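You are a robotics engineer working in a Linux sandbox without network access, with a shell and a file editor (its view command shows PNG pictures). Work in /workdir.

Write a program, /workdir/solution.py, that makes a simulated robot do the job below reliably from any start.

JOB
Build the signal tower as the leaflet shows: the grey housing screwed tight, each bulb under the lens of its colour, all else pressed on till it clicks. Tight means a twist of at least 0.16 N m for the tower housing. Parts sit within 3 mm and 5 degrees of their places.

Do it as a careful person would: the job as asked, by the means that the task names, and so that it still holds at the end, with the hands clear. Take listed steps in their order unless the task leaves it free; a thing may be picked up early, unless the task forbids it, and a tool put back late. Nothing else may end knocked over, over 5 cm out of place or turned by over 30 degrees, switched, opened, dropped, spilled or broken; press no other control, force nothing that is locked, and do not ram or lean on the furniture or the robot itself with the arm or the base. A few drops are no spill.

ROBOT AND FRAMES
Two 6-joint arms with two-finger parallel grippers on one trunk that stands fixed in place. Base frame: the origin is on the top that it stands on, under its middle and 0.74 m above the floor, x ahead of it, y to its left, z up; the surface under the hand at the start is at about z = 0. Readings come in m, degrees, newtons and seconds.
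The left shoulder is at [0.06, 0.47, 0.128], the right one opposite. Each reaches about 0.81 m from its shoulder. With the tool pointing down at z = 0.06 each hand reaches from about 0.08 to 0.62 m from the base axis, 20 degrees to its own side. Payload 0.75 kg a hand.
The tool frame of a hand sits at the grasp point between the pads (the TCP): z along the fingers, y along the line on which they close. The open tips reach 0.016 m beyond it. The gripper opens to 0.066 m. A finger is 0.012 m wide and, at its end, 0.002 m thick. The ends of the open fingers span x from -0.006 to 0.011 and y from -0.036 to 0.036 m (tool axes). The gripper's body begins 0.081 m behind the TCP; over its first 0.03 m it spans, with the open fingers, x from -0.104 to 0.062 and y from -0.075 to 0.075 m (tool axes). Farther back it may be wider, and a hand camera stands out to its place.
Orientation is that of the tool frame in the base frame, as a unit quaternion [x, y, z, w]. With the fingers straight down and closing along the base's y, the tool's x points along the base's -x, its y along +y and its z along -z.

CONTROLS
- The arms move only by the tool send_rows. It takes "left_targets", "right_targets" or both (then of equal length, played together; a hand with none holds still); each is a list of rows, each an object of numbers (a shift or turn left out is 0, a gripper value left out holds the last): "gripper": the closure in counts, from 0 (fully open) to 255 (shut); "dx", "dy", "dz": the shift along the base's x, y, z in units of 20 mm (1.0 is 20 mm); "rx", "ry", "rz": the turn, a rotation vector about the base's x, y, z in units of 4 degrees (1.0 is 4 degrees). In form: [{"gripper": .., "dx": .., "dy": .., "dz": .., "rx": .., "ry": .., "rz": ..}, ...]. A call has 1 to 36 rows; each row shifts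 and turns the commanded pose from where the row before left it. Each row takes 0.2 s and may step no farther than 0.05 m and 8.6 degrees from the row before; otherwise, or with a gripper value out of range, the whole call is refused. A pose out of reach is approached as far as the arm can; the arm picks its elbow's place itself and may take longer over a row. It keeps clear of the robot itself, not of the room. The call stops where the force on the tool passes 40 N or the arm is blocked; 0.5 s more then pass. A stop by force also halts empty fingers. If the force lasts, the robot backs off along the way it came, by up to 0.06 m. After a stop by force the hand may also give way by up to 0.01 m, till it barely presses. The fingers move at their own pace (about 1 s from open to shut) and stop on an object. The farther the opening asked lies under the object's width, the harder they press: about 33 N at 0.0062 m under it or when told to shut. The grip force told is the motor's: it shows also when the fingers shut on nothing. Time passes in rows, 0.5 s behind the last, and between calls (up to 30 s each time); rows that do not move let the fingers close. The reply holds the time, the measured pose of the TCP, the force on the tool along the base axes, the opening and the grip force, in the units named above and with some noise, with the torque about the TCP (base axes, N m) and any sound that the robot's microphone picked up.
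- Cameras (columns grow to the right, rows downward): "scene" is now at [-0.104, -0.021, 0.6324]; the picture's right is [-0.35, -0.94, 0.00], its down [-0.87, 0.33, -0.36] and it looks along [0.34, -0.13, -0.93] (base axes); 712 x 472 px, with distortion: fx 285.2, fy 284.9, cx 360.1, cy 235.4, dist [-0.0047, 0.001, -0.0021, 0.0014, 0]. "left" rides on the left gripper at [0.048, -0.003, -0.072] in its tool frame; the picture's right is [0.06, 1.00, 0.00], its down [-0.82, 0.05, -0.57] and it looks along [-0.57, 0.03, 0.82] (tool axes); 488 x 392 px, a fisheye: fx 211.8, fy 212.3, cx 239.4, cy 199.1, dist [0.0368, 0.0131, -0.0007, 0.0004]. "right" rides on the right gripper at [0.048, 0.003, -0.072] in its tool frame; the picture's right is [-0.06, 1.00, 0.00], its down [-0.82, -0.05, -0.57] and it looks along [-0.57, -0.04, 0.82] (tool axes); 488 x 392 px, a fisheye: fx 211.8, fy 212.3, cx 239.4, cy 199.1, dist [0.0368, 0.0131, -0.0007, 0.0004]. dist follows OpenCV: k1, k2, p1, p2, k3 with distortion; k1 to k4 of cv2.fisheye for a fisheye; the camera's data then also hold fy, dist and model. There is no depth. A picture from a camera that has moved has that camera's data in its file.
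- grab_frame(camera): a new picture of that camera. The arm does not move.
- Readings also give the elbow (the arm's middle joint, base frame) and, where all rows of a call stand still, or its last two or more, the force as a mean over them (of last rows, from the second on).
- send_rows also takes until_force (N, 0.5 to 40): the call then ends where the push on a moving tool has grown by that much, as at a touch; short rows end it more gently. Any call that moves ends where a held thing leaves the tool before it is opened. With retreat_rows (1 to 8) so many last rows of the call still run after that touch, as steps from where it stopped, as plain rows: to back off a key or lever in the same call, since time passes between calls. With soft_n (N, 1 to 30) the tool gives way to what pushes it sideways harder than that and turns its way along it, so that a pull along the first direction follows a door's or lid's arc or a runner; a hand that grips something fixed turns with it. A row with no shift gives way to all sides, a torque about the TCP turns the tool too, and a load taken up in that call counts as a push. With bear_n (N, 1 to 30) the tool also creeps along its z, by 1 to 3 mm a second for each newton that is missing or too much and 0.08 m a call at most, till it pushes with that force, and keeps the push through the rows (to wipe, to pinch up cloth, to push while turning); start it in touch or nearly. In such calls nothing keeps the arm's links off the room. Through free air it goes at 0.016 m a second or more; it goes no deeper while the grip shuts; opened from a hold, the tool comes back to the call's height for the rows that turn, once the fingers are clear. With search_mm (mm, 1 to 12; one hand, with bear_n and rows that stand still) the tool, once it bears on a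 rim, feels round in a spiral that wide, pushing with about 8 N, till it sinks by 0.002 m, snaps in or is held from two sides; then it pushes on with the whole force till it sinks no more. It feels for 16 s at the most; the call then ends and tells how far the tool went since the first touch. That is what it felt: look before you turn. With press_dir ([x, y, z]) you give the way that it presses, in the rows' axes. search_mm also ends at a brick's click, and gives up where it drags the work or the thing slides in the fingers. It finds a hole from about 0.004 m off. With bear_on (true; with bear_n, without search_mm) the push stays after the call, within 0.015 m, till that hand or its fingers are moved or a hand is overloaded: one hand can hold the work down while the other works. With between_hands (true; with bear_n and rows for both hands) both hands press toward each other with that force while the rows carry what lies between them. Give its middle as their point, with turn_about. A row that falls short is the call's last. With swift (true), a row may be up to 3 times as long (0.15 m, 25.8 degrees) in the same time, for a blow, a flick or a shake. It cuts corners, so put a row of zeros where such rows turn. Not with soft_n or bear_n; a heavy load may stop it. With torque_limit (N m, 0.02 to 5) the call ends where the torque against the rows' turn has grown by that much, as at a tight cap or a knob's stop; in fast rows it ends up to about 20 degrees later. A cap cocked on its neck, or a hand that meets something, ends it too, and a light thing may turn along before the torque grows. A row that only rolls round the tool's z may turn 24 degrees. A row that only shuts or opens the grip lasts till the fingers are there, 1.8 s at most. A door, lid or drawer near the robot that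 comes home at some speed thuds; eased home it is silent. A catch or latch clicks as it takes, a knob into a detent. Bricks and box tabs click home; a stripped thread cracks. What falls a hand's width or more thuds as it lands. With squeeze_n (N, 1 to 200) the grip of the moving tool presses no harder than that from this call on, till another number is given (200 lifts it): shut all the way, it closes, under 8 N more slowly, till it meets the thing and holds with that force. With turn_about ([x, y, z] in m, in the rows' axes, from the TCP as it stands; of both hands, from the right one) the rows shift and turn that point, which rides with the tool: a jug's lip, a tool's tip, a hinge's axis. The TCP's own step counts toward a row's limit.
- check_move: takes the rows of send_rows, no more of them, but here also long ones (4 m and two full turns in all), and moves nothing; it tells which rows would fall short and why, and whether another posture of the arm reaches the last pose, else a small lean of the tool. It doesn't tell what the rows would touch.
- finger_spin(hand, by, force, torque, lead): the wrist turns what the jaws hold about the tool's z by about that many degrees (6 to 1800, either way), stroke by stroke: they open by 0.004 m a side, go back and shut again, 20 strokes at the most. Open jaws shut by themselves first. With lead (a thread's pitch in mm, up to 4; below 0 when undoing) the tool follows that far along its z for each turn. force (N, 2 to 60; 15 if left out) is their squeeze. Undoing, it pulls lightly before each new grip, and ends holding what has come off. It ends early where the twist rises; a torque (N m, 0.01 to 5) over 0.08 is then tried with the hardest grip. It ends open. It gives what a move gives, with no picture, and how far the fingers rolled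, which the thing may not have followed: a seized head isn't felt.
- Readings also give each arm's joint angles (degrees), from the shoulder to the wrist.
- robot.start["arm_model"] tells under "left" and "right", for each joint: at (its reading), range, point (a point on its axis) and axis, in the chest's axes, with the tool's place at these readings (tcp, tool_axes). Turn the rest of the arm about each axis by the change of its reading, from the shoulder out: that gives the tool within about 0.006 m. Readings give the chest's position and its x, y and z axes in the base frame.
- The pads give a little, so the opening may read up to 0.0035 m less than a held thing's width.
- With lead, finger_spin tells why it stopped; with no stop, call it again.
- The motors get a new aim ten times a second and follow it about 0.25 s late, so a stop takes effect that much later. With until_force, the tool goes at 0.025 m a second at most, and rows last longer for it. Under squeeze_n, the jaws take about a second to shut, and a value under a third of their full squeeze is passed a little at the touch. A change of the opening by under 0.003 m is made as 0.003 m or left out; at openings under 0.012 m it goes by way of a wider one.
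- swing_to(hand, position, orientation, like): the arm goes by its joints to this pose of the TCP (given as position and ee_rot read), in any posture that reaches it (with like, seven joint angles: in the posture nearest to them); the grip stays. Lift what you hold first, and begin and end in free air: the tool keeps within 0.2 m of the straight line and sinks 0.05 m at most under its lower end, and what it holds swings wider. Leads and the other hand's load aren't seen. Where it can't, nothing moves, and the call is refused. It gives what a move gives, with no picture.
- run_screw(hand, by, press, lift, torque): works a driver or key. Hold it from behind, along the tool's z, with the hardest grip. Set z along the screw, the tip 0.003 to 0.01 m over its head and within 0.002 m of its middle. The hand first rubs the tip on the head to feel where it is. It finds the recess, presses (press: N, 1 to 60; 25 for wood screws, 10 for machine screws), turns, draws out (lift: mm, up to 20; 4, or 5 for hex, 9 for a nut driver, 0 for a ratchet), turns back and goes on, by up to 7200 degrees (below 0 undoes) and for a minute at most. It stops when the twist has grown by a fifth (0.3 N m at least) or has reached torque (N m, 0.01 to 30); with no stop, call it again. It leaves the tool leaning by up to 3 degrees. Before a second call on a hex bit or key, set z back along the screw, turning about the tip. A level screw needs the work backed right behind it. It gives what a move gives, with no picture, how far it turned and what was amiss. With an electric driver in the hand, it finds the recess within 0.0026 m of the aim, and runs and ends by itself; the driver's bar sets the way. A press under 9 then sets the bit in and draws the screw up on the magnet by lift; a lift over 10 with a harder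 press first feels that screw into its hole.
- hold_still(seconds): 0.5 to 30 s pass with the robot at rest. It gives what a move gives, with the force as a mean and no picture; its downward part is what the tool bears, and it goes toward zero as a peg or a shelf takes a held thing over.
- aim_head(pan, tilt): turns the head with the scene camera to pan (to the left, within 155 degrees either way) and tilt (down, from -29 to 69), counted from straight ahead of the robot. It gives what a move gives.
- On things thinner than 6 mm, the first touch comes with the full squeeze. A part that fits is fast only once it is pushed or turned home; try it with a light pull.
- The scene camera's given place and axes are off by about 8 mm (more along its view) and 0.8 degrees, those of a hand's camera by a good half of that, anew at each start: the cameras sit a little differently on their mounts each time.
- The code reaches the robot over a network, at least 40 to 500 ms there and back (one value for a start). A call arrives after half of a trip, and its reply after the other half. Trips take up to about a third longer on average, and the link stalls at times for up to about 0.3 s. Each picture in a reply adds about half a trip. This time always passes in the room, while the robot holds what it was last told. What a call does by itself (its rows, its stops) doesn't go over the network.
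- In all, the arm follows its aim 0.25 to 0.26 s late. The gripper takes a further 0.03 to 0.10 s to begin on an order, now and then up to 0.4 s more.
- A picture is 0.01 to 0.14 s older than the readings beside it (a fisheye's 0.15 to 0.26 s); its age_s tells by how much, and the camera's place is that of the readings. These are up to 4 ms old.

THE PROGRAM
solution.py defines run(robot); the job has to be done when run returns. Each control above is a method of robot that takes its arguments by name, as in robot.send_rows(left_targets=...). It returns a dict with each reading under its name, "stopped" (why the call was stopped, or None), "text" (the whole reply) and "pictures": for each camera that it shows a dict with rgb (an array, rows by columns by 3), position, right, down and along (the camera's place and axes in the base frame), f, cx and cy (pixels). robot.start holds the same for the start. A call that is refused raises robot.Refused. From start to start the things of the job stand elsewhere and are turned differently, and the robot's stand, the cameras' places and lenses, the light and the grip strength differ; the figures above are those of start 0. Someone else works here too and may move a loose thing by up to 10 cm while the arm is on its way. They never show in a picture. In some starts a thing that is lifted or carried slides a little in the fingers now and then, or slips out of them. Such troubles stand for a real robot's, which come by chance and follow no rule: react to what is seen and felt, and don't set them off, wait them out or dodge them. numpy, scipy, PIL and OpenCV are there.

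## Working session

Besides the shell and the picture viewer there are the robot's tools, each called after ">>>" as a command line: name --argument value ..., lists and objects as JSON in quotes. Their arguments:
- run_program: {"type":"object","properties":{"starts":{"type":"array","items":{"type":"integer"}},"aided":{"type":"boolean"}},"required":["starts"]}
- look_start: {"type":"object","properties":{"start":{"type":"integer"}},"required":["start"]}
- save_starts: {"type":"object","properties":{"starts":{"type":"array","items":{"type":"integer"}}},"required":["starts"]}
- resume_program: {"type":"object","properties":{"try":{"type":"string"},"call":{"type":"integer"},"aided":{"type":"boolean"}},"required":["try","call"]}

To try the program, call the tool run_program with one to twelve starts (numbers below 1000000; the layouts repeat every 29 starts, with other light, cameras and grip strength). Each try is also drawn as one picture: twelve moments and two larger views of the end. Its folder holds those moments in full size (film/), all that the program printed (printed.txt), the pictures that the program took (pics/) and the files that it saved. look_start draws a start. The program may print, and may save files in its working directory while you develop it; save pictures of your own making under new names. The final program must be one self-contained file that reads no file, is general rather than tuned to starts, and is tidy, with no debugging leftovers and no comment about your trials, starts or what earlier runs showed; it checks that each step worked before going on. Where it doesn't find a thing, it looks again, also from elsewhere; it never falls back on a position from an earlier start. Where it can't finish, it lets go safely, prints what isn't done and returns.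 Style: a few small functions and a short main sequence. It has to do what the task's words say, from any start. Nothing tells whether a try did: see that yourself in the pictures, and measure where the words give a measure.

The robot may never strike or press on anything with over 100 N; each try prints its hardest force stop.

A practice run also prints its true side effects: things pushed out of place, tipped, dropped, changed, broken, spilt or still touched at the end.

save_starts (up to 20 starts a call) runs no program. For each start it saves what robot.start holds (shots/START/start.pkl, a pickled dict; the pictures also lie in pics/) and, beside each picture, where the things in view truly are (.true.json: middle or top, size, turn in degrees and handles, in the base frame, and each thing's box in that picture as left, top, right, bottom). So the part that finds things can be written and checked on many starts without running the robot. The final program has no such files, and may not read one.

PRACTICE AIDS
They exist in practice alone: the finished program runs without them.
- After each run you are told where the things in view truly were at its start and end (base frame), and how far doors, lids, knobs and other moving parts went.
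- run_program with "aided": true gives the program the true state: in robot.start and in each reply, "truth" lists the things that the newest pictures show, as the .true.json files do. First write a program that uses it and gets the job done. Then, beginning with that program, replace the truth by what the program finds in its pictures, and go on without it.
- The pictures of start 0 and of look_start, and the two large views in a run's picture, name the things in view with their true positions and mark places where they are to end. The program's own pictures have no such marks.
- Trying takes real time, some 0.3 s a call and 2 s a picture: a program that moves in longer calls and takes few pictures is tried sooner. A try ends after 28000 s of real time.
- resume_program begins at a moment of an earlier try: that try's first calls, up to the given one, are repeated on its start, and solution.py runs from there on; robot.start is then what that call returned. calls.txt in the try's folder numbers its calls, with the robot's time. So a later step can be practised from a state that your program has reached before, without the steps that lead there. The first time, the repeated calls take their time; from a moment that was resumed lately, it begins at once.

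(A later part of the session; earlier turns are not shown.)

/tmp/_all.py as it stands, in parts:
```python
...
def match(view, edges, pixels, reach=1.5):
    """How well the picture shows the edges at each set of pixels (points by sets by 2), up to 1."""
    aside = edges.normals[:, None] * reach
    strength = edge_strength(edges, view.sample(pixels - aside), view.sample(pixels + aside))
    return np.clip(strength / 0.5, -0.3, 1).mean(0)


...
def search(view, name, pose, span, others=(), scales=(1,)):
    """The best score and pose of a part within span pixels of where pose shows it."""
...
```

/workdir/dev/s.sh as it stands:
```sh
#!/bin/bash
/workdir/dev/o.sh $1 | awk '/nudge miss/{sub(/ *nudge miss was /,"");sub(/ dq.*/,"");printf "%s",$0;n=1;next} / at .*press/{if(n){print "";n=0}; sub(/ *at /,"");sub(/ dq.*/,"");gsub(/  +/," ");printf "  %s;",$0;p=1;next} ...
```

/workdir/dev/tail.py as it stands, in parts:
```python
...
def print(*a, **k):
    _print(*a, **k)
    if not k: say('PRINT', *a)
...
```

```bash
cd /workdir; cat src/h_bench.py src/i_job.py
```

```text
# ---------------------------------------------------------------- the robot at its bench

# The height of each part's foot in the finished tower, in the order of the leaflet.
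SEATS = {"housing": 0.022, "green bulb": 0.06, "green lens": 0.062, "yellow bulb": 0.1,
         "yellow lens": 0.102, "red bulb": 0.14, "red lens": 0.142, "buzzer": 0.182, "cover": 0.208}
SEARCH_ORDER = ["green lens", "yellow lens", "red lens", "housing", "buzzer", "cover", "base",
                "green bulb", "yellow bulb", "red bulb"]
SEARCH_SPOTS = [(0.08, 0.17), (0.3, 0.1), (0.3, 0.3), (0.35, 0.5)]
PARK = np.array([0, -25, 110, 0, 95, 0]) * DEG


class Bench:
    """The two arms, the cameras, and what they have found out about the table."""

    def __init__(self, robot):
        self.robot, self.world = robot, Map(robot.start)
        self.arms = {hand: Arm(robot, self.world, hand) for hand in SHOULDERS}
        self.tower, self.block, self.pan = ["base"], [], None
        self.lost_at, self.taken_from = {name: [] for name in SHAPES}, {}
        self.view = self.world.view("scene", robot.start["pictures"]["scene"])
        self.leaflet = find_leaflet(self.view)

    def other(self, arm):
        return next(other for other in self.arms.values() if other is not arm)

    def nearest_arm(self, name):
        return min(self.arms.values(), key=lambda arm: apart(SHOULDERS[arm.hand], self.world.pose(name).p))

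    def held_by(self, arm):
        return [name for name, holder in self.world.holder.items() if holder == arm.hand]

    def posts(self, arm, *but):
        """All that this arm has to keep clear of, with the other arm parked."""
        posts = robot_posts() + self.block + (leaflet_posts(self.leaflet) if self.leaflet else [])
        posts += [part_post(name, pose) for name, pose in self.world.parts(*but, *self.held_by(arm))]
        posts += [[*poses[-1].p[:2], 0.13, 0, 0.05] for name, poses in self.lost_at.items()
                  if poses and name not in self.world.holder]
        centres, radii = arm_balls(self.other(arm).hand, PARK)
        return np.array(posts + [[x, y, r, z - r, z + r] for (x, y, z), r in zip(centres[0], radii)])

    def go(self, arm, goal, opening=None):
        load = [[*middle_of(name, self.world.local(name)), 1.1 * radius_of(name) + 0.005]
                for name in self.held_by(arm)]
        corners = route(arm.hand, arm.angles, goal, self.posts(arm), max(arm.opening, opening or 0), load)
        if corners is None:
            raise Trouble(f"there is no clear way for the {arm.hand} arm")
        arm.follow([np.linspace(a, b, 40) for a, b in zip(corners, corners[1:])], opening)

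    def park(self, *arms):
        for arm in arms:
            if abs(arm.angles - PARK).max() > 8 * DEG:
                self.go(arm, PARK)

    def travel(self, arm, tool, opening=None):
        self.park(self.other(arm))
        self.go(arm, angles_for(arm.hand, tool), opening)

    def look(self, arm=None):
        """Takes a picture with a hand's or the head's camera; gives how well each part matches."""
        camera = arm.hand if arm else "scene"
        picture = self.robot.grab_frame(camera=camera)["pictures"][camera]
        self.view = self.world.view(camera, picture, arm.opening if arm else OPEN)
        for name in self.held_by(arm) if arm else []:
            self.world.follow_slip(self.view, name)
        return self.world.observe(camera, self.view, bool(arm) and arm.opening > OPEN - 0.0005)

    def look_from_head(self, pan=0):
        if pan != self.pan:
            self.robot.aim_head(pan=pan, tilt=65)
        self.pan = pan
        return self.look()

    def looks_from_hand(self, arm, target, count):
        """Looks at a place from several sides, one after the other."""
        for tool in viewpoints(arm.hand, target, self.posts(arm), count):
            self.travel(arm, tool, OPEN)
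            yield self.look(arm)

    def lose(self, name):
        self.lost_at[name].append(self.world.pose(name))
        self.world.forget(name)

    def pick_out(self, names, around=None):
        """Hunts for parts in the newest picture and puts them on the map; gives those not found."""
        missing = []
        for name in names:
            score, pose = hunt(self.view, name, self.world.parts(name), self.leaflet, self.lost_at[name], around)
            if score > 0.6:
                turnable = name == "base" or abs(pose.axis[2]) < 0.7
                self.world.put(name, pose, flat_spread(0.03, 0.3 * turnable))
            else:
                missing.append(name)
        if len(missing) < len(names):
            self.world.observe(self.view.camera, self.view)
        return missing

    def place_block(self):
        posts, whole = find_block(self.view)
        if whole or not self.block:
            self.block = posts

    def find_with_head(self, names):
        self.park(*self.arms.values())
        for pan in (0, 50, -50):
            if names:
                self.look_from_head(pan)
                names = self.pick_out(names)
            if pan == 0 and not self.block:
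                self.leaflet = find_leaflet(self.view) or self.leaflet
                self.place_block()
        return names

    def find_with_hands(self, names):
        for arm in self.arms.values():
            for x, y in SEARCH_SPOTS:
                spot = np.array([x, np.copysign(y, SHOULDERS[arm.hand][1]), 0.05])
                for _ in self.looks_from_hand(arm, spot, 1) if names else ():
                    names = self.pick_out(names)
        if names:
            raise Trouble(f"the {names[0]} is nowhere to be seen")

    def survey(self):
        """Finds all parts and calibrates both arms on them."""
        for hand in self.arms:
            self.world.find_mount(hand, self.robot.start["pictures"][hand])
        missing = self.find_with_head(SEARCH_ORDER)
        self.find_with_hands([name for name in missing if name == "base"])
        missing = [name for name in missing if name != "base"]
        for arm in self.arms.values():
            places = np.array([pose.p for _, pose in self.world.parts()])
            own = places[np.argsort(apart(places.T, SHOULDERS[arm.hand]))[:5]]
            for target in (own.mean(0), self.world.pose("base").p):
                for _ in self.looks_from_hand(arm, target, 2):
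                    missing = self.pick_out(missing)
        self.find_with_hands(missing)

    def notice_moves(self):
        """Loose parts that the head's camera should show but doesn't have been moved."""
        seen = self.look_from_head()
        for name, pose in self.world.parts(*self.tower, *seen):
            if outline(self.view, name, pose, self.world.parts(name))[1] > 0.7:
                self.pick_out([name], around=pose.p)
        self.place_block()

    def seat(self, name):
        return Pose([*self.world.pose("base").p[:2], SEATS[name]])

    def plan(self, name, failed):
        arms = self.arms.items()
        plan = plan_move(name, self.world.pose(name), self.seat(name),
                         {hand: self.posts(arm, name) for hand, arm in arms},
                         {hand: self.posts(arm, name, *self.tower) for hand, arm in arms},
                         {hand: arm.angles for hand, arm in arms}, failed)
        if plan.hand is None:
            self.lose(name)
            raise Trouble(f"no hand can get at the {name}")
        return plan


# ---------------------------------------------------------------- handling the parts

GRASP_SPREAD = [0.7 * MM, 0.3 * MM, 0.7 * MM, 0.7 * DEG, 0.8 * DEG, 0.7 * DEG]
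# How far over its seat a part meets the rim of what it goes into.
RIMS = {"housing": 0.008, "bulb": 0.0065, "lens": 0.0045, "buzzer": 0.0045, "cover": 0.004}
OFFSETS = np.array([[0, 0, 0], [0, 0, 0], [1.3, 0, 0], [-0.7, 1.1, 0], [-0.7, -1.1, 0]]) * MM
PRESSES = (8, 14, 20, 26, 32, 38)
THREAD, PITCH = 0.007, 0.00175
SNUG, TIGHT = 0.25, 0.45


def spot(bench, arm, name, spread):
    """Looks at a loose part, which has to be about where it was, and the same way up."""
    world = bench.world
    spread = flat_spread(spread, 30 * spread * (abs(world.pose(name).axis[2]) < 0.7))
    world.loosen(name, spread)
    seen = bench.look(arm)
    if bench.lost_at[name] and not is_bulb(name):
        score, pose = search(bench.view, name, turned_over(name, world.pose(name)), 12, world.parts(name))
        if score > max(0.6, seen.get(name, 0) + 0.08):
            world.put(name, on_table(bench.view, name, pose), spread)
            raise Moved(f"the {name} is the other way round")
    if name not in seen:
        bench.lose(name)
        raise Moved(f"the {name} is not where it was")


def between_pads(held):
    """Closing jaws centre a part and square it to their faces."""
    axis = unit(held.axis * [1, 0, 1])
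    return Pose(held.p * [1, 0, 1], turn(np.cross(held.axis, axis)) @ held.R)


def check_hold(bench, arm, name):
    """Sees how the part sits in the fingers now."""
    if not arm.holds(name) or name not in bench.look(arm):
        raise Trouble(f"the {name} is not in the fingers as it should be")


def fetch(bench, name, plan):
    arm, world = bench.arms[plan.hand], bench.world
    grasp = world.pose(name).inv @ plan.take
    bench.travel(arm, plan.take.moved(UP * HOVER), plan.opening)
    for height, spread, within in ((0.028, 0.005, 0.003), (0, 0.001, 0.001)):
        spot(bench, arm, name, spread)
        take = off_table(world.pose(name) @ grasp, arm.opening)
        if apart(arm.tool.p, take.p) > 0.015:
            raise Moved(f"the {name} is not where it was")
        arm.settle(take.moved(UP * height), within)
    spot(bench, arm, name, 0.0003)
    held = between_pads(arm.tool.inv @ world.pose(name))
    arm.grip(0)
    bench.taken_from[name] = world.pose(name), take
    world.put(name, held, np.zeros(6), arm.hand)
    world.loosen(name, GRASP_SPREAD, GRIP)
    arm.rise(HOVER)
    check_hold(bench, arm, name)


def tool_for(bench, name, place, like):
    """The tool pose, turned about like another, that puts the held part at place."""
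    held = bench.world.local(name)
    axis = like.R @ held.axis
    R = turn(unit(np.cross(axis, place.axis)) * np.arccos(min(1, axis @ place.axis))) @ like.R
    return Pose(place.p - R @ held.p, R)


def set_down(bench, arm, name, place, like):
    """Puts the held part on the table."""
    bench.travel(arm, like.moved(UP * HOVER))
    for height, within in ((0.012, 0.003), (0.001, 0.0015)):
        bench.look(arm)
        arm.settle(off_table(tool_for(bench, name, place, like), opening_for(name)).moved(UP * height), within)
    arm.grip(opening_for(name))
    bench.world.put(name, place, flat_spread(0.003, 0.1 * is_bulb(name)))
    arm.rise(HOVER)
    spot(bench, arm, name, 0.003)


def line_up(bench, name, plan, from_afar=True, offset=0.0):
    """Lowers the held part into its seat."""
    def over_seat(shift):
        return tool_for(bench, name, bench.seat(name), plan.leave).moved(shift)

    arm, rim = bench.arms[plan.hand], UP * RIMS[kind_of(name)] + offset
    if from_afar:
        aside = look_shift(name, plan.leave.R, plan.slant)
        bench.travel(arm, over_seat(aside + UP * RUN_IN))
        arm.move(over_seat(aside))
        check_hold(bench, arm, name)
        arm.move(over_seat(UP * lift_over_seat(name)))
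    arm.settle(arm.swung_up(over_seat(rim), 0.007), 0.003)
    check_hold(bench, arm, name)
    arm.settle(arm.swung_up(over_seat(rim), 0.007), 0.003)
    for _ in range(7):
        if not arm.nudge(bench.world.pose(name).p, bench.seat(name).p + rim):
            break
    arm.heard.clear()
    arm.press(0, bench.world.pose(name).p[2] - SEATS[name] - (THREAD - 0.0025) * (name == "housing"))


def snaps_in(bench, arm, name, most_on_rim):
    """Presses the held part harder and harder, and eases off; gives whether it has snapped in."""
    for force in PRESSES:
        on_rim = bench.world.pose(name).p[2] > SEATS[name] + RIMS[kind_of(name)] - 0.0005
        if "snap" in arm.heard or on_rim and force > most_on_rim or arm.press(force):
            break
    arm.press(5)
    return "snap" in arm.heard


def press_home(bench, name, plan):
    """Presses the held part on and lets go; one that stays on the rim is tried a little aside."""
    arm = bench.arms[plan.hand]
    for attempt, offset in enumerate(OFFSETS):
        line_up(bench, name, plan, attempt == 0, offset)
        if snaps_in(bench, arm, name, PRESSES[1 + attempt // 2]):
            break
        arm.rise(0.01)
    else:
        raise Trouble(f"the {name} does not snap in")
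    arm.grip(opening_for(name))
    for _ in range(2):
        if arm.popped:
            arm.grip(0)
            arm.heard.clear()
            snaps_in(bench, arm, name, PRESSES[1])
            arm.grip(opening_for(name))


def twist_of(arm):
    return arm.reading("torque")[2]


def tighten(arm):
    """Turns on in small steps with the full grip; gives whether the housing came tight."""
    arm.grip(0)
    for _ in range(10):
        arm.roll(4 * DEG)
        if twist_of(arm) > TIGHT:
            return True
    return False


def regrip(arm, seated, roll, height):
    """Opens the hand and turns it back to a roll of the last joint, at a height over the seat."""
    arm.roll(roll - arm.angles[5], [{"gripper": 0}])
    goal = angles_for(arm.hand, seated.moved(UP * height))
    arm.move(chain(arm.hand, np.r_[goal[:5], roll])[0])


def screw_on(bench, name, plan):
    """Runs the housing down its thread, stroke by stroke, and tightens it."""
    arm = bench.arms[plan.hand]
    line_up(bench, name, plan)
    held = bench.world.local(name)
    if np.hypot(*held.p[:2]) > 0.0035 or np.hypot(*held.axis[:2]) > 3 * DEG:
        raise Trouble("the housing has slid out of line with the hand")
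    seated = bench.seat(name) @ grip_pose(name, 0).inv
    sector = screw_sector(arm.hand, seated, bench.posts(arm, *bench.tower))
    first, last = (arm.roll_limit(end[5]) for end in sector)
    if last - first < 40 * DEG:
        raise Trouble("there is no room to turn the housing")
    turns_made, tight = 0, False
    while not tight and turns_made < 1.5 * THREAD / PITCH:
        before = arm.angles[5]
        arm.grip(0, 14)
        snug = arm.roll(last - before, torque_limit=SNUG) or twist_of(arm) > SNUG
        turns_made += (arm.angles[5] - before) / (2 * np.pi)
        height = max(0, THREAD - PITCH * (turns_made + (last - first) / (2 * np.pi)))
        regrip(arm, seated, max(first, arm.angles[5] - 45 * DEG) if snug else first, height)
        tight = snug and tighten(arm)
    if tight and turns_made > 0.5 * THREAD / PITCH:
        arm.grip(OPEN)
        return
    for _ in range(int((turns_made + 0.5) * 2 * np.pi / (last - first)) + 1):
        regrip(arm, seated, last, THREAD / 2)
        arm.grip(0)
        arm.roll(first - last)
    raise Trouble("the housing does not take the thread")


def sits_on_tower(bench, arm, name):
    """Looks whether the part is on top of the tower, from elsewhere too if need be."""
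    bench.world.put_on_base(name, SEATS[name], [0.001, 0.001, 0.003, DEG, DEG, 0])
    for seen in itertools.chain([bench.look(arm)], bench.looks_from_hand(arm, bench.seat(name).p, 2)):
        if seen.get(name, 0) > 0.55:
            return True
    bench.lose(name)
    return False


def leave_on_tower(bench, arm, name):
    bench.world.forget(name)
    arm.rise(0.06)
    if not sits_on_tower(bench, arm, name) or bench.world.pose(name).p[2] > SEATS[name] + 0.005:
        raise Trouble(f"the {name} does not sit in its place")
    bench.tower.append(name)


def back_off(bench, arm):
    """After a mishap: lifts the hand clear, and puts what it still holds back where it came from."""
    over_tower = apart(arm.tool.p, bench.seat("cover").p) < 0.03
    if any(map(arm.holds, bench.held_by(arm))):
        arm.grip(0)
    dropped = [name for name in bench.held_by(arm) if not arm.holds(name)]
    for name in dropped:
        bench.lose(name)
    if arm.tool.p[2] < 0.11 + SEATS.get(bench.tower[-1], 0) * over_tower:
        arm.rise(0.06, OPEN if dropped else None)
    for name in bench.held_by(arm):
        set_down(bench, arm, name, *bench.taken_from[name])
    if dropped and over_tower:
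        sits_on_tower(bench, arm, dropped[0])


def prepare(bench, name, failed):
    """Frees the hands, makes sure of where things are, and plans the part's next move."""
    for arm in bench.arms.values():
        if bench.held_by(arm):
            back_off(bench, arm)
    if name not in bench.world.holder:
        bench.find_with_hands(bench.find_with_head([name]))
    bench.notice_moves()
    return bench.plan(name, failed)


def carry_out(bench, name, plan):
    """Moves a part to the tower, or to a better place on the table."""
    arm = bench.arms[plan.hand]
    fetch(bench, name, plan)
    if plan.stage:
        set_down(bench, arm, name, plan.stage, plan.leave)
    else:
        (screw_on if name == "housing" else press_home)(bench, name, plan)
        leave_on_tower(bench, arm, name)


def add_part(bench, name):
    """Gets one part onto the tower, starting over after each mishap."""
    failed = []
    for _ in range(12):
        plan = None
        try:
            plan = prepare(bench, name, failed)
            carry_out(bench, name, plan)
        except Trouble as trouble:
            print(f"Mishap: {trouble}.")
            if plan and not isinstance(trouble, Moved):
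                failed.append((plan.hand, plan.slant))
            for arm in bench.arms.values():
                with suppress(Trouble):
                    back_off(bench, arm)
        if name in bench.tower:
            return
    raise Trouble(f"the {name} could not be fitted")


def press_on_top(bench):
    """Bears down on the cover with shut fingertips, so that every catch under it is right home."""
    seat = bench.seat("cover")
    choices = [(option, arm) for arm in bench.arms.values()
               for option in options(arm.hand, "cover", seat, bench.posts(arm, *bench.tower), True).values()]
    option, arm = min(choices, key=lambda choice: choice[0].cost)
    tip = min(FINGER_TIP, key=lambda corner: option.tool.R[2] @ corner)
    top = seat.p + UP * height_of("cover")
    tool = Pose(top - option.tool.R @ tip, option.tool.R)
    bench.travel(arm, tool.moved(UP * 0.05), 0)
    bench.look(arm)
    for _ in range(3):
        arm.settle(arm.swung_up(tool, 0.01), 0.002)
        arm.heard.clear()
        arm.press(0, (arm.tool @ tip)[2] - top[2])
        for force in PRESSES:
            if arm.press(force):
                break
        arm.rise(0.05)
        if not arm.popped:
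            return
    raise Trouble("a catch of the tower does not stay shut")


def check_tower(bench):
    """With the hands clear, the lenses and the cover have to show in their places."""
    bench.park(*bench.arms.values())
    seen = bench.look_from_head()
    for name in ("green lens", "yellow lens", "red lens", "cover"):
        if name not in seen and not sits_on_tower(bench, bench.nearest_arm(name), name):
            raise Trouble(f"the {name} has left its place")


def clear_hands(bench):
    """Puts down whatever is still held, and parks the arms."""
    for arm in bench.arms.values():
        with suppress(Trouble, bench.robot.Refused):
            if bench.held_by(arm):
                back_off(bench, arm)
            bench.park(arm)


def run(robot):
    bench = Bench(robot)
    try:
        bench.survey()
        for name in SEATS:
            add_part(bench, name)
        press_on_top(bench)
        check_tower(bench)
        print("The signal tower is built.")
    except (Trouble, robot.Refused) as trouble:
        missing = ", ".join(name for name in SEATS if name not in bench.tower)
        print(f"Not finished: {trouble}. Parts still to be fitted: {missing or 'none'}.")
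    clear_hands(bench)
```

```bash
cd /workdir; cat dev/tail.py; cat dev/x9.py; cat dev/o.sh; cat dev/show.py; dev/s.sh 031_start43 | cut -c1-400 | head -80
```

```text
# ================================================================ DEV TAIL
import pickle, os, time, sys, traceback
np.set_printoptions(precision=1, suppress=True, linewidth=200)
_out = None
def say(*a):
    global _out
    _out = _out or open('out.txt', 'w')
    print(*a, file=_out, flush=True)
def tname(n): return 'tower ' + n if n in ('housing', 'buzzer', 'cover') else n
def freeze(o):
    if isinstance(o, Pose): return ('__P', o.p.copy(), o.R.copy())
    if isinstance(o, Leaflet): return ('__L', *o)
    if isinstance(o, Plan): return ('__N', *map(freeze, o))
    if isinstance(o, dict): return {k: freeze(v) for k, v in o.items() if k not in ('robot', 'view', 'world', 'arms', 'pictures')}
    if isinstance(o, np.ndarray): return o.copy()
    if isinstance(o, list): return [freeze(x) for x in o]
    if type(o) is tuple: return ('__T', *map(freeze, o))
    return o
def thaw(o):
    if isinstance(o, tuple) and o and isinstance(o[0], str):
        if o[0] == '__P': return Pose(*o[1:])
        if o[0] == '__T': return tuple(map(thaw, o[1:]))
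        if o[0] == '__L': return Leaflet(*o[1:])
        if o[0] == '__N': return Plan(*map(thaw, o[1:]))
    if isinstance(o, dict): return {k: thaw(v) for k, v in o.items()}
    if isinstance(o, list): return [thaw(x) for x in o]
    return o
class Spy:
    def __init__(s, robot):
        s.r, s.start, s.Refused, s.n, s.t, s.truth = robot, robot.start, robot.Refused, 0, 0, {}
    def __getattr__(s, name):
        def call(**kw):
            r = getattr(s.r, name)(**kw); s.n += 1; s.t = r.get('time_s', s.t); s.last = r
            if r.get('truth'):
                tr = r['truth']; tr = tr['things'] if isinstance(tr, dict) else tr
                s.truth = {t['name']: t for t in tr}
            extra = [l[:90] for l in r['text'].splitlines() if any(w in l.lower() for w in ('sound', 'click', 'thud', 'crack', 'heard', 'micro', 'felt', 'search', 'first touch'))]
            if name == 'send_rows':
                h = 'left' if 'left_targets' in kw else 'right'
                opt = {k: v for k, v in kw.items() if 'targets' not in k and v != 200}
                say(f"  #{s.n} t{s.t:.0f} {h[0]} {len(kw[h + '_targets'])}r {sys._getframe(3).f_code.co_name}<{sys._getframe(5).f_code.co_name}", opt or '', 'F', np.array(r[h + '_wrist_force']), 'Tz %.2f' % r[h + '_torque'][2], 'w %.1f' % (r[h + '_gripper_width'] * 1e3), (r['stopped'] or '')[:110], *extra)
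            elif extra: say('  #', s.n, name, *extra)
            return r
        return call
def state_of(b):
    return dict(bench=freeze(vars(b)), world=freeze(vars(b.world)), arms={h: freeze(vars(a)) for h, a in b.arms.items()}, n=b.robot.n)
def checkpoint(b, tag, **more):
    pickle.dump(dict(state_of(b), more=freeze(more)), open(f'ck_{tag}.pkl'.replace(' ', '_'), 'wb'))
    say(f'== checkpoint {tag} call {b.robot.n} t {b.robot.t:.0f} real {time.time() - _t0:.0f}')
def restore(robot, path):
    d = thaw(pickle.load(open(path, 'rb')))
    b = Bench.__new__(Bench); vars(b).update(d['bench']); b.robot = robot; robot.n = d['n']
    b.world = Map.__new__(Map); vars(b.world).update(d['world']); b.arms = {}
    for h, v in d['arms'].items():
        a = b.arms[h] = Arm.__new__(Arm); vars(a).update(v); a.robot, a.world = robot, b.world
    for a in b.arms.values(): a.heard = []
    return b, d['more']
_look = Bench.look
def look(self, arm=None):
    before = state_of(self); c0 = time.process_time()
    seen = _look(self, arm); w = self.world; cam = arm.hand if arm else 'scene'
    pickle.dump(dict(before, camera=cam, picture=self.robot.last['pictures'][cam], after=freeze(vars(w)), truth=self.robot.truth), open(f'look_{self.robot.n:03d}.pkl', 'wb'))
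    def short(n): return ''.join(x[0] for x in n.split()) if ' ' in n else n[:3]
    def err(n):
        t = self.robot.truth.get(tname(n))
        if not t or n not in w.holder or not (w.holder[n] or n == FOCUS[0] or n == self.tower[-1]): return ''
        p = w.pose(n); return str((middle_of(n, p) - t['centre']) * 1e3) + 'tilt %.1f/%.1f' % (np.arccos(min(1, p.axis[2])) / DEG, t.get('tilt', -1))
    say(f"  #{self.robot.n} LOOK {cam} {time.process_time() - c0:.1f}s", *(f'{short(n)}:{s:.2f}{err(n)}' for n, s in seen.items()),
        *(f'| held {short(n)} {(w.local(n) @ (UP * GRIP_HEIGHTS[kind_of(n)])) * 1e3} sl {np.arctan2(w.local(n).axis[0], -w.local(n).axis[2]) / DEG:.1f} y {w.local(n).axis[1] / DEG:.1f} slip {np.linalg.norm(thaw(before)["world"]["rest"][n].p + thaw(before)["world"]["state"][w.slots[n]][:3] - w.local(n).p) * 1e3:.1f}' for n in (self.held_by(arm) if arm else [])))
    return seen
Bench.look = look
MOVES = []
_send = Arm.send
def send(self, rows, **k):
    q0, cmd = self.world.angles[self.hand].copy(), angles_for(self.hand, self.command)
    r = _send(self, rows, **k)
    MOVES.append(dict(n=self.robot.n, who=sys._getframe(1).f_code.co_name, hand=self.hand, q0=q0, cmd=cmd, q=self.world.angles[self.hand].copy(), err=self.world.joint_error(self.hand), F=self.reading('wrist_force'), T=self.reading('torque'), stopped=r, rows=len(rows), w=self.opening, pulse=getattr(self, '_pulse', None)))
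    self._pulse = None
    pickle.dump(MOVES, open('moves.pkl', 'wb'))
    return r
Arm.send = send
_along = Arm.aims_along
def aims_along(self, paths, stride):
    aims, way = _along(self, paths, stride); self._pulse = (self.world.reading_for(self.hand, chain(self.hand, aims[-1])[0]), way, self.world.reading_for(self.hand, chain(self.hand, paths[-1][-1])[0]))
    return aims, way
Arm.aims_along = aims_along
_follow = Arm.follow
def follow(self, paths, *a, **k):
    try: _follow(self, paths, *a, **k)
    finally:
        g = paths[-1][-1]; m = chain(self.hand, g)[0].step_to(self.tool)
        say('      miss', m[:3] * 1e3, 'dq', np.round((self.angles - g) / DEG * 100).astype(int), 'q', np.round(g / DEG).astype(int), 'sync', SYNC.pop() if SYNC else '')
Arm.follow = follow
_plan = Bench.plan
def plan(self, name, failed):
    FOCUS[0] = name; c0 = time.process_time(); p = _plan(self, name, failed)
    say(f'PLAN {name} at', self.world.pose(name).p * 1e3, p.hand, p.slant, 'cost %.1f' % p.cost, p.stage and p.stage.p * 1e3, f'{time.process_time() - c0:.1f}s'); return p
Bench.plan = plan
FOCUS = [None]; _t0 = time.time()
def show_map(b):
    for h in b.arms: say(h, 'joint err', b.world.joint_error(h) / DEG, 'mount', b.world.state[b.world.slots[h]][:3] * 1e3, 'foot', b.world.state[b.world.slots[h + ' foot']] * 1e3, 'flange', b.world.state[b.world.slots[h + ' flange']][:3] * 1e3)
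    say('base', b.world.pose('base').p * 1e3, 'leaflet', b.leaflet and b.leaflet.middle * 1e3)

SYNC = []
_learn = Arm.learn_lag
def learn_lag(self, *a):
    c = self.command; _learn(self, *a); d = c.step_to(self.command)
    if np.linalg.norm(d[:3]) > 0.0007 or np.linalg.norm(d[3:]) > 0.3 * DEG: SYNC.append(np.r_[d[:3] * 1e3, d[3:] / DEG])
Arm.learn_lag = learn_lag
SEATED = [None]
_line_up = line_up
def line_up(bench, name, plan, *a, **k):
    SEATED[0] = bench, name, plan; return _line_up(bench, name, plan, *a, **k)
def where(arm):
    if not SEATED[0] or SEATED[0][1] not in SEATED[0][0].held_by(arm): return str(arm.tool @ GRIP * 1e3)
    b, name, plan = SEATED[0]
    if name not in b.held_by(arm): return ''
    p = b.world.pose(name); return f'{(p.p - b.seat(name).p) * 1e3} tilt {p.axis[:2] / DEG}'
_press, _nudge = Arm.press, Arm.nudge
def press(self, force, depth=0.0):
    if depth > 0 and SEATED[0] and SEATED[0][0].held_by(self): checkpoint(SEATED[0][0], SEATED[0][1] + ' over', plan=SEATED[0][2])
    q = self.angles; r = _press(self, force, depth); say('      at', where(self), 'press', force, 'dq', np.round((self.angles - q) / DEG * 100).astype(int)); return r
def nudge(self, point, target):
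    q = self.angles; m = jacobian(self.hand, q, point)[:3, 1]; e = target - point; e = e - m * e[2] / m[2]
    r = _nudge(self, point, target); say('      nudge miss was', -e[:2] * 1e3, 'dq', np.round((self.angles - q) / DEG * 100).astype(int) if r else 'none'); return r
Arm.press, Arm.nudge = press, nudge
_add = add_part
def add_part(bench, name):
    checkpoint(bench, name); _add(bench, name)
_print = print
def print(*a, **k):
    _print(*a, **k)
    if not k: say('PRINT', *a)
_run = run
def resume(robot, path, name):
    b, more = restore(Spy(robot), path); names = list(SEATS)
    try:
        for n in names[names.index(name):]: add_part(b, n)
        press_on_top(b); check_tower(b); print('built')
    except Trouble as e: print('Stopped', e)
    clear_hands(b)
def run(robot):
    try: _run(Spy(robot))
    except Exception: say(traceback.format_exc()); raise
    say('END real %.0f' % (time.time() - _t0))
def force_stage(b, name, over):
    posts = {h: b.posts(a, name) for h, a in b.arms.items()}
    takes = {h: grasps(h, name, b.world.pose(name), posts[h], b.arms[h].angles, []) for h in posts}
    plans = []
    for spot_ in free_spots(posts['left'])[:8]:
        for stage in ([turned_over(name, standing(spot_))] if over else [lying(name, spot_, a) for a in np.arange(0, 360, 30) * DEG]):
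            plans.append(best_pair(takes, {h: options(h, name, stage, posts[h]) for h in posts}, stage))
    plan = min(plans, key=lambda p: p.cost); FOCUS[0] = name
    say('PLAN forced', name, plan.hand, plan.slant, '%.1f' % plan.cost, plan.stage.p * 1e3, plan.stage.axis)
    carry_out(b, name, plan)
def run(robot):
    b, more = restore(Spy(robot), '/workdir/runs/027_start43/ck_yellow_bulb.pkl')
    SEATS['buzzer'], SEATS['cover'] = 0.142, 0.168
    try:
        b.park(*b.arms.values()); b.notice_moves()
        for name, steps in (('yellow lens', (0, 1)), ('buzzer', (0,)), ('cover', (0, 1))):
            try:
                for over in steps: force_stage(b, name, over)
            except Trouble as e:
                print('forced stage:', e)
                for arm in b.arms.values():
                    with suppress(Trouble): back_off(b, arm)
            if name in b.world.holder and not b.world.holder[name]:
                b.lost_at[name].append(b.world.pose(name).moved([0.03, 0.02, 0.1])); b.world.forget(name)
            add_part(b, name)
    except Trouble as e: print('Stopped', e)
    except Exception: say(traceback.format_exc()); raise
    clear_hands(b)
#!/bin/bash
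sed -E 's/stopped in row [0-9]+ \(\w+ hand\): //; s/, .press_dir.: \[0, 0, -1\]//' $(ls -d /workdir/runs/${1}*|tail -1)/out.txt
import sys; sys.path.insert(0,'/workdir/dev'); from load import *; from mont import mont
import numpy as np,cv2
src=''.join(open(f).read() for f in sorted(glob.glob('/workdir/src/[a-z]_*.py')))+open('/workdir/dev/tail.py').read()
open('/tmp/_all.py','w').write(src); exec(compile(src,'/tmp/_all.py','exec'))
np.set_printoptions(precision=2)
class R0: n=0
def get(run,k):
    path=glob.glob(f'/workdir/runs/{run}*')[0]+f'/look_{k:03d}.pkl'; d=pickle.load(open(path,'rb')); d['more']={}
    pickle.dump(d,open('/tmp/_d.pkl','wb')); b,_=restore(R0(),'/tmp/_d.pkl'); cam=d['camera']
    op=b.arms[cam].opening if cam!='scene' else OPEN
    v=b.world.view(cam,d['picture'],op) if 'left foot' in b.world.slots else None
    return b,v,cam,d
def pic(run,k,focus=None,size=420,redo=True):
    b,v,cam,d=get(run,k); w=b.world
    if redo: print(k,{n:round(float(s),2) for n,s in w.observe(cam,v).items()})
    E=[w.edges_of(cam,v,n) for n in (focus or w.holder) if n in w.holder]; E=[e for e in E if len(e.points)]
    im=draw(v,E,size=size) if focus and E else draw(v,E,sc=size/392)
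    cv2.putText(im,str(k),(3,14),0,0.5,(0,255,255),1); return im
if __name__=='__main__':
    a=sys.argv; focus=a[3].split(',') if len(a)>3 and a[3] else None
    mont([pic(a[1],k,focus,int(a[5]) if len(a)>5 else 420) for k in eval(a[2])],int(a[4]) if len(a)>4 else 3)
PLAN forced yellow lens left 45 1.1 [ 320.  -202.5   25. ] [0. 1. 0.]
PLAN forced yellow lens right 128 1.3 [ 340.  -220.    45.1] [ 0.  0. -1.]
PLAN yellow lens at [ 344.7 -222.5   -0. ] right -30 cost 0.7 None 0.1s
PRINT Mishap: the yellow lens is the other way round.
PLAN yellow lens at [ 341.4 -220.9   45.1] right 128 cost 3.6 [ 311.3 -199.5   25. ] 0.6s
PLAN yellow lens at [ 314.2 -197.9   25. ] left 52 cost 1.0 None 0.1s
[ 0.5 -0.7][ 0.2 -0.3]
  [-0.2 0.4 1.9] tilt [ 0.4 -0.3] press 0;  [0.1 0.3 1.6] tilt [ 0.3 -0.3] press 8;  [0.1 0. 1.5] tilt [ 0.2 -0.2] press 14;  [0.2 0. 1.4] tilt [ 0.3 -0.2] press 20; HEARD: snap  [0.2 0.1 0.3] tilt [ 0. -0.3] press 26;  [0.2 0.1 0.4] tilt [ 0. -0.3] press 5;
PLAN forced buzzer left 45 1.2 [ 320.  -195.1   24.9] [0. 1. 0.]
PLAN buzzer at [ 323.9 -194.3   24.9] right -52 cost 1.0 None 0.1s
[ 0.4 -0.7][-0.8  0.4][ 0.2 -0.2]
  [-0.2 0.4 0.5] tilt [0.3 0.3] press 0;  [0.2 0.1 0.3] tilt [-0.1 0.4] press 8;  [0.2 0.1 0.1] tilt [-0.2 0.4] press 14;  [ 0.2 -0.1 0.1] tilt [-0.2 0.3] press 20;  [ 0.3 -0.3 0.1] tilt [-0.2 0.1] press 26;
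  #289 t499 r 2r press<snaps_in  F [0.9 1.2 0.7] Tz 0.16 w 48.4 the force on the tool passed its limit at 40 N (the readings are from after the
  [-0.3 -0.2 0.3] tilt [-0.3 -0. ] press 32;  [ 0.1 -0.4 0.1] tilt [-0.3 0.1] press 5;[2.4 0.7][ 0.1 -0.5][-0.3 -0. ]
  [-0.3 0.1 0.6] tilt [0.9 0.6] press 0;  [0. 0.2 0.3] tilt [0.4 0.5] press 8;  [ 0.2 -0.2 0. ] tilt [-0.2 0.4] press 14;  [ 0.1 -0.2 -0.1] tilt [-0.2 0.3] press 20;  [ 0.2 -0.4 -0.1] tilt [-0.2 0.3] press 26;
  #301 t513 r 2r press<snaps_in  F [0.6 1.3 0.7] Tz 0.08 w 48.4 the force on the tool passed its limit at 40 N (the readings are from after the
  [-0.2 -0.3 0.1] tilt [-0.3 0.3] press 32;  [-0.2 -0.5 0. ] tilt [-0.2 0.4] press 5;[ 2.2 -0.9][-0.8 -0.4][-0.8 -0.2][-0.6 -0.2][0.1 0.6][0.1 0.5]
  [1.3 0.6 4. ] tilt [ 0.5 -0.1] press 0;  [ 0.3 -0.4 0.3] tilt [0.3 0.3] press 8;  [ 0.3 -0.5 -0. ] tilt [-0.2 0.3] press 14;  [ 0.4 -0.4 -0. ] tilt [-0.2 0.2] press 20;  [ 0.4 -0.5 -0.1] tilt [-0.2 0.2] press 26;
  #316 t531 r 2r press<snaps_in  F [-0.5  1.6  1.1] Tz 0.13 w 48.4 the force on the tool passed its limit at 40 N (the readings are from after the
  [-0. -0.5 0.1] tilt [-0.2 0.2] press 32;  [ 0. -0.6 -0. ] tilt [-0.3 0.2] press 5;[ 1.9 -0.6][ 1.6 -0.6][0.4 0. ][-0.7  0.3][-0.7  0.2][ 0.  -0.5]
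  [-0.3 1.1 3.3] tilt [0. 0.7] press 0;  [-0. 0.7 2.9] tilt [-0. 0.8] press 8;  [ 0.1 0. -0.3] tilt [-0.3 1. ] press 14;  [ 0.3 -0.1 -0.3] tilt [-0.4 1.1] press 20;  [ 0.3 -0.3 -0.4] tilt [-0.4 0.9] press 26;
  #330 t548 r 2r press<snaps_in  F [0.4 2.1 0.7] Tz 0.15 w 48.4 the force on the tool passed its limit at 40 N (the readings are from after the
  [-0.1 -0.2 -0.2] tilt [-0.4 0.9] press 32;  [ 0.1 -0.3 -0.3] tilt [-0.4 0.9] press 5;[1.9 0.2][0.7 1. ][-0.7 -1.2][0.1 0.1]
  [-0.8 -0.8 3. ] tilt [0.1 0.1] press 0;  [ 0. -0.6 0. ] tilt [0.1 0.4] press 8;  [ 0.2 -0.6 -0.2] tilt [-0.2 0.3] press 14;  [ 0.2 -0.5 -0.2] tilt [-0.2 0.3] press 20;  [ 0.3 -0.5 -0.2] tilt [-0.3 0.3] press 26;
  #343 t563 r 2r press<snaps_in  F [1.5 2.7 0.7] Tz 0.15 w 48.4 the force on the tool passed its limit at 41 N (the readings are from after the
  [-0.1 -0.4 -0.1] tilt [-0.2 0.2] press 32;  [ 0. -0.4 -0.2] tilt [-0.2 0.3] press 5;
PRINT Mishap: the buzzer does not snap in.
PLAN buzzer at [ 311.6 -194.2   24.9] right -58 cost 1.0 None 0.1s
[0.6 0.8][-0.5 -0.7][ 0.2 -0.7][-0.5 -0. ][-0.5 -0. ][-0.3 -0.4]
  [0.1 0. 0.9] tilt [0.1 0.4] press 0;  [0.2 0.2 0.7] tilt [-0.1 0.2] press 8;  [0.4 0.1 0.5] tilt [-0.2 0.2] press 14;  [ 0.5 -0.2 0.4] tilt [-0.2 0.3] press 20;  [ 0.5 -0.3 0.3] tilt [-0.2 0.2] press 26;
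  #386 t623 r 2r press<snaps_in  F [0.4 1.  0.9] Tz 0.12 w 48.2 the force on the tool passed its limit at 40 N (the readings are from after the
  [ 0.2 -0.3 0.7] tilt [-0.4 0.1] press 32;  [ 0.3 -0.3 0.4] tilt [-0.2 0.2] press 5;[0.4 0.8][-0.7 -0.1][2.2 0.7][-1.6 -0.1][-1.  -0.3][0.1 0.7][0.2 0.4]
  [0. 0.9 0.3] tilt [ 0.1 -0.1] press 0;  [0.2 1. 0.2] tilt [-0.1 -0.1] press 8;  [0.2 0.9 0.2] tilt [-0. -0.] press 14;  [0.3 0.9 0.1] tilt [-0.1 -0.2] press 20;  [0.3 0.7 0.1] tilt [-0.1 -0.2] press 26;
  #402 t643 r 2r press<snaps_in  F [1.2 1.5 0.9] Tz 0.13 w 48.1 the force on the tool passed its limit at 42 N (the readings are from after the
  [-0.1 0.7 0.3] tilt [-0.2 -0.2] press 32;  [0.1 0.6 0.1] tilt [-0. -0.3] press 5;[-0.4  1.6][-0.3 -0.2]
  [0.2 0.3 0.7] tilt [-0.3 0.4] press 0;  [0.3 0.4 0.4] tilt [-0.3 0.4] press 8;  [0.4 0.3 0.4] tilt [-0.3 0.4] press 14;  [0.4 0. 0.3] tilt [-0.4 0.4] press 20;  [ 0.5 -0.1 0.3] tilt [-0.4 0.4] press 26;
  #412 t655 r 2r press<snaps_in  F [0.5 2.5 1.2] Tz 0.13 w 48.1 the force on the tool passed its limit at 40 N (the readings are from after the
  [ 0.2 -0. 0.6] tilt [-0.5 0.2] press 32;  [ 0.2 -0.1 0.4] tilt [-0.3 0.3] press 5; HEARD: pop[0.5 0.2][ 0.5 -0. ][0.5 0. ][0.5 0. ][0.5 0.1][-0.6  0.6][ 0.1 -0.7]
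  [-0.4 1.1 4.6] tilt [ 0. -0.4] press 0;  [-0.3 1.4 1.2] tilt [ 0.1 -0. ] press 8;  [-0.1 1.5 1. ] tilt [0.3 0. ] press 14;  [-0.3 1.4 1. ] tilt [-0.1 -0. ] press 20; HEARD: snap  [ 0. 0.7 -0.1] tilt [-0.2 0. ] press 26;  [-0. 0.8 0. ] tilt [-0.2 0. ] press 5;
PLAN forced cover right -45 1.1 [ 172.8 -204.1   25. ] [0.9 0.5 0. ]
PRINT forced stage: the cover is not where it was
PLAN cover at [ 227.7 -189.7   -0. ] right 30 cost 0.8 None 0.1s
PRINT Mishap: the cover is the other way round.
PLAN cover at [ 228.5 -188.6   16.6] right 128 cost 3.9 [ 148.3 -180.    25. ] 0.6s
PRINT Mishap: the cover is not where it was.
PLAN cover at [ 227.5 -189.5   -0. ] right 30 cost 0.8 None 0.1s
PRINT Mishap: the cover is the other way round.
PLAN cover at [ 228.5 -188.6   16.6] left 128 cost 3.9 [ 192.8 -135.8   25. ] 0.6s
PRINT Mishap: the cover is the other way round.
PLAN cover at [ 239.  -190.7    0. ] right 30 cost 0.8 None 0.1s
PRINT Mishap: the cover is not where it was.
PLAN cover at [ 227.4 -189.5   -0. ] right 30 cost 0.8 None 0.1s
PRINT Mishap: the cover is the other way round.
PLAN cover at [ 228.3 -188.5   16.6] left 128 cost 3.9 [ 192.8 -135.8   25. ] 0.6s
PRINT Mishap: the cover is the other way round.
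PLAN cover at [ 234.1 -187.     0. ] right 30 cost 0.8 None 0.1s
PRINT Mishap: the cover is the other way round.
PLAN cover at [ 228.3 -188.5   16.6] left 128 cost 3.9 [ 192.8 -135.8   25. ] 0.5s
PRINT Mishap: the cover is the other way round.
PLAN cover at [ 225.9 -193.1    0. ] right 30 cost 0.8 None 0.1s
PRINT Mishap: the cover is the other way round.
PLAN cover at [ 228.2 -188.4   16.6] left 128 cost 3.9 [ 192.8 -135.8   25. ] 0.5s
PRINT Mishap: the cover is the other way round.
PLAN cover at [ 239.2 -189.9    0. ] right 30 cost 0.8 None 0.1s
PRINT Mishap: the cover is not where it was.
PRINT Stopped the cover could not be fitted
```

```bash
cd /workdir; dev/o.sh 031_start43 | awk '/PLAN buzzer at/{n++} n==1' | head -50 | cut -c1-230; ls runs/031_start43 | head -30; cat runs/031_start43/printed.txt | tail -30 | cut -c1-250
```

```text
PLAN buzzer at [ 323.9 -194.3   24.9] right -52 cost 1.0 None 0.1s
  #266 t466 r 17r follow<go  F [-0.9 -0.4 -0.9] Tz 0.06 w 65.8 
      miss [-0.9  0.7 -0.8] dq [  2  -6  13  34 -25  48] q [ 58  32  75 -20 106 -32] sync 
  #267 LOOK right 0.1s rl:0.71 buz:0.90[ 3.2  0.5 -0.1]tilt 90.0/90.0 cov:0.83 fin:1.00
  #268 t469 r 7r follow<move  F [-3.3 -5.8 -1.8] Tz 0.03 w 65.8 
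      miss [-1.6 -0.8 -0.8] dq [  2   9  13  23  24 -42] q [ 58  36  78 -19  99 -29] sync 
  #269 LOOK right 0.1s buz:0.91[ 3.2  0.5 -0.1]tilt 90.0/90.0 cov:0.77 fin:1.00
  #270 t471 r 6r follow<move  F [ 0.7  0.1 -1. ] Tz 0.00 w 65.8 
      miss [-0.1  1.1  0.3] dq [  4  15 -35   9  23 -21] q [ 58  38  79 -19  96 -28] sync 
  #271 t472 r 3r follow<move  F [ 0.4 -0.3 -2.4] Tz 0.03 w 65.8 
      miss [-0.4  0.4 -0.6] dq [ 7 14 -8  2  6 -1] q [ 58  38  79 -19  96 -28] sync 
  #272 LOOK right 0.1s buz:0.84[ 3.1  0.5 -0.1]tilt 90.0/90.0 cov:0.73 fin:0.95
  #273 t474 r 1r grip<carry_out  F [ 2.8  4.3 -0.6] Tz 0.02 w 48.4 
  #274 t476 r 8r follow<move  F [ 5.6  9.2 -0.2] Tz -0.01 w 48.4 
      miss [ 0.1  1.7 -3. ] dq [  3  59 -41  17  -2  29] q [ 58  32  74 -20 106 -32] sync 
  #275 LOOK right 0.6s buz:0.96[ 2.7  0.5 -0.2]tilt 89.9/90.0 cov:0.83 | held buz [ 3.3 -0.  10.9] sl -51.7 y 0.0 slip 0.2
  #276 t483 r 25r follow<go  F [1.5 2.6 0.3] Tz 0.07 w 48.4 
      miss [ 1.8 -0.6 -0.1] dq [-12  -2  -9 -50  10   8] q [ 70  18  81  42  43 -56] sync 
  #277 t485 r 6r follow<move  F [-2.7 -7.5 -4. ] Tz -0.15 w 48.4 
      miss [ 0.2 -1.4 -1.6] dq [  4 -12  28 -60  -7  55] q [ 70  19  84  45  40 -61] sync 
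  #278 LOOK right 0.6s yl:0.75[ 2.9 -0.4  0. ]tilt 0.1/0.0 buz:0.89[ 3.3 -0.6 -0.6]tilt 0.8/1.0 yb:0.94 rb:0.99 | held buz [ 3.6 -0.  11.3] sl -52.2 y 0.1 slip 0.5
  #279 t487 r 4r follow<move  F [ 1.6  2.6 -1. ] Tz -0.12 w 48.4 
      miss [-1.1  1.7 -0.8] dq [  9  30 -14  65 -10 -93] q [ 69  18  87  47  39 -64] sync 
  #280 t488 r 4r follow<move  F [ 0.7  1.3 -1.4] Tz -0.02 w 48.4 
      miss [ 0.2 -0.5 -1.9] dq [  9  -1  23 -42 -34  49] q [ 69  19  90  51  36 -69] sync 
  #281 LOOK right 0.6s yl:0.61[ 2.9 -0.4 -0.1]tilt 0.2/0.0 gl:0.87 buz:0.88[ 3.2 -1.3 -1.7]tilt 0.4/1.0 yb:0.85 rb:0.92 | held buz [ 3.6  0.  11.4] sl -52.2 y 0.1 slip 0.1
  #282 t491 r 3r nudge<line_up  F [ 0.8  2.6 -1.1] Tz -0.15 w 48.4 
      nudge miss was [ 0.4 -0.7] dq [ -6   0  -1 116  15 -73]
  #283 t492 r 3r nudge<line_up  F [ 1.   1.2 -1. ] Tz 0.06 w 48.4 
      nudge miss was [-0.8  0.4] dq [  3   4 -11 -92   0  43]
      nudge miss was [ 0.2 -0.2] dq none
== checkpoint buzzer over call 283 t 492 real 635
  #284 t493 r 4r press<line_up  F [-2.8 -6.3  2.4] Tz -0.06 w 48.4 
      at [-0.2  0.4  0.5] tilt [0.3 0.3] press 0 dq [ -1 100   3  50  -2 -29]
  #285 t494 r 2r press<snaps_in  F [-0.1 -0.9 10.4] Tz -0.12 w 48.4 
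      at [0.2 0.1 0.3] tilt [-0.1  0.4] press 8 dq [  0   0  -6 -33   6 -17]
  #286 t495 r 2r press<snaps_in  F [ 3.3  7.1 19.8] Tz 0.12 w 48.4 
      at [0.2 0.1 0.1] tilt [-0.2  0.4] press 14 dq [ -2   3  -4   4   9 -19]
  #287 t496 r 2r press<snaps_in  F [ 3.  10.6 28.3] Tz -0.21 w 48.4 
      at [ 0.2 -0.1  0.1] tilt [-0.2  0.3] press 20 dq [ -8  -2  10  35   7 -42]
  #288 t498 r 2r press<snaps_in  F [ 6.6 15.6 32.5] Tz 0.02 w 48.4 
      at [ 0.3 -0.3  0.1] tilt [-0.2  0.1] press 26 dq [  4 -12  30  31 -37 -33]
  #289 t499 r 2r press<snaps_in  F [0.9 1.2 0.7] Tz 0.16 w 48.4 the force on the tool passed its limit at 40 N (the readings are from after the
      at [-0.3 -0.2  0.3] tilt [-0.3 -0. ] press 32 dq [ -2   0   1  27  14 -43]
  #290 t500 r 2r press<snaps_in  F [-0.7 -0.9 10.1] Tz -0.03 w 48.4 
      at [ 0.1 -0.4  0.1] tilt [-0.3  0.1] press 5 dq [ -1   3 -11 -36   9  42]
  #291 t501 r 4r follow<move  F [-0.8  0.  -2. ] Tz -0.13 w 48.4 
      miss [ 0.8 -1.7 -1.3] dq [-16  -6  17 -23  28 -14] q [ 69  19  89  50  37 -68] sync [ 0.  -1.2 -0.6 -0.2 -0.2  0.3]
  #292 t503 r 4r follow<move  F [ 0.7  1.2 -1.3] Tz -0.01 w 48.4 
      miss [ 2.4  0.6 -0.6] dq [-17  19 -17  -7 -13   7] q [ 69  19  90  51  36 -69] sync [ 1.5  0.4  0.2  0.1 -0.  -0.2]
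calls.txt
ck_buzzer.pkl
ck_buzzer_over.pkl
ck_cover.pkl
ck_yellow_lens.pkl
ck_yellow_lens_over.pkl
film
film.png
look_149.pkl
look_151.pkl
look_153.pkl
look_156.pkl
look_159.pkl
look_161.pkl
look_164.pkl
look_168.pkl
look_171.pkl
look_173.pkl
look_178.pkl
look_181.pkl
look_183.pkl
look_185.pkl
look_189.pkl
look_191.pkl
look_192.pkl
look_194.pkl
look_195.pkl
look_197.pkl
look_199.pkl
look_201.pkl
Mishap: the yellow lens is the other way round.
Mishap: the buzzer does not snap in.
forced stage: the cover is not where it was
Mishap: the cover is the other way round.
Mishap: the cover is not where it was.
Mishap: the cover is the other way round.
Mishap: the cover is the other way round.
Mishap: the cover is not where it was.
Mishap: the cover is the other way round.
Mishap: the cover is the other way round.
Mishap: the cover is the other way round.
Mishap: the cover is the other way round.
Mishap: the cover is the other way round.
Mishap: the cover is the other way round.
Mishap: the cover is not where it was.
Stopped the cover could not be fitted
```

```bash
cd /workdir; cat > dev/snaps.py <<'E'
import re,glob,sys
for d in sorted(glob.glob('runs/*/out.txt')):
    if int(d[5:8])<int(sys.argv[1]): continue
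    L=open(d).read().splitlines(); cur=None; out=[]; prevF=None
    for i,l in enumerate(L):
        m=re.match(r'PLAN (.*) at \[.*\] (\w+) (-?\d+) cost',l)
        if m: cur=(''.join(w[0] for w in m[1].split()) if ' ' in m[1] else m[1][:3])+m[2][0].upper()+m[3]
        if 'press<snaps_in' in l or 'press<_run' in l or 'press<run' in l:
            F=re.search(r'F \[(.*?)\]',l)[1].split(); lev=re.search(r'press (\d+)',L[i+1])
            if 'snap' in l.split('Tz')[1] or 'limit' in l:
                out.append(f"{cur}:{lev and lev[1]}{'s' if 'snap' in l.split('Tz')[1] else ''}{'!' if 'limit' in l else ''}({float(prevF[2]):.0f})")
            prevF=F
        elif 'press<line_up' in l: prevF=re.search(r'F \[(.*?)\]',l)[1].split()
    print(d[5:-8],' '.join(out))
E
python3 dev/snaps.py 14 | cut -c1-420
```

```text
014_start1 
015_start21 
016_start4 
017_start4 None:Nones(17) None:None!(33)
018_start4 
019_start4 
020_start4 
021_start4 None:24s(13)
022_start12 
023_start12 
024_start31 
024_start44 
025_start31 
026_start8 
027_start37 gbL58:20s(19) glR0:14s(12) ybL58:26s(22) ylL30:20s(22) rbL58:14s(12) rbL58:38!(39) rlR-15:20s(21) buzL30:20s(18) buzL30:5s(23) covR-15:38!(27) covR-15:32!(32) covR-15:32!(27) covR-15:32!(31) covR15:26s(18)
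027_start43 gbL58:14s(14) glL-30:20s(16)
027_start73 gbR-52:20s(17) glR-15:26s(23) ybL-58:14s(10) ylL0:26s(22) rbL58:20s(19) rlL0:14s(14) buzL0:20s(19) covR-30:20s(18) covR-30:5s(27)
028_start43 ybL-45:14s(12)
029_start43 
030_start43 ybL-45:26s(20) ylL15:26s(26) rbL-58:14s(12) rlL0:20s(15)
031_start43 ylL52:26s(24) buzR-52:32!(32) buzR-52:32!(31) buzR-52:32!(33) buzR-52:32!(34) buzR-52:32!(29) buzR-58:32!(30) buzR-58:32!(32) buzR-58:32!(33) buzR-58:26s(26)
```

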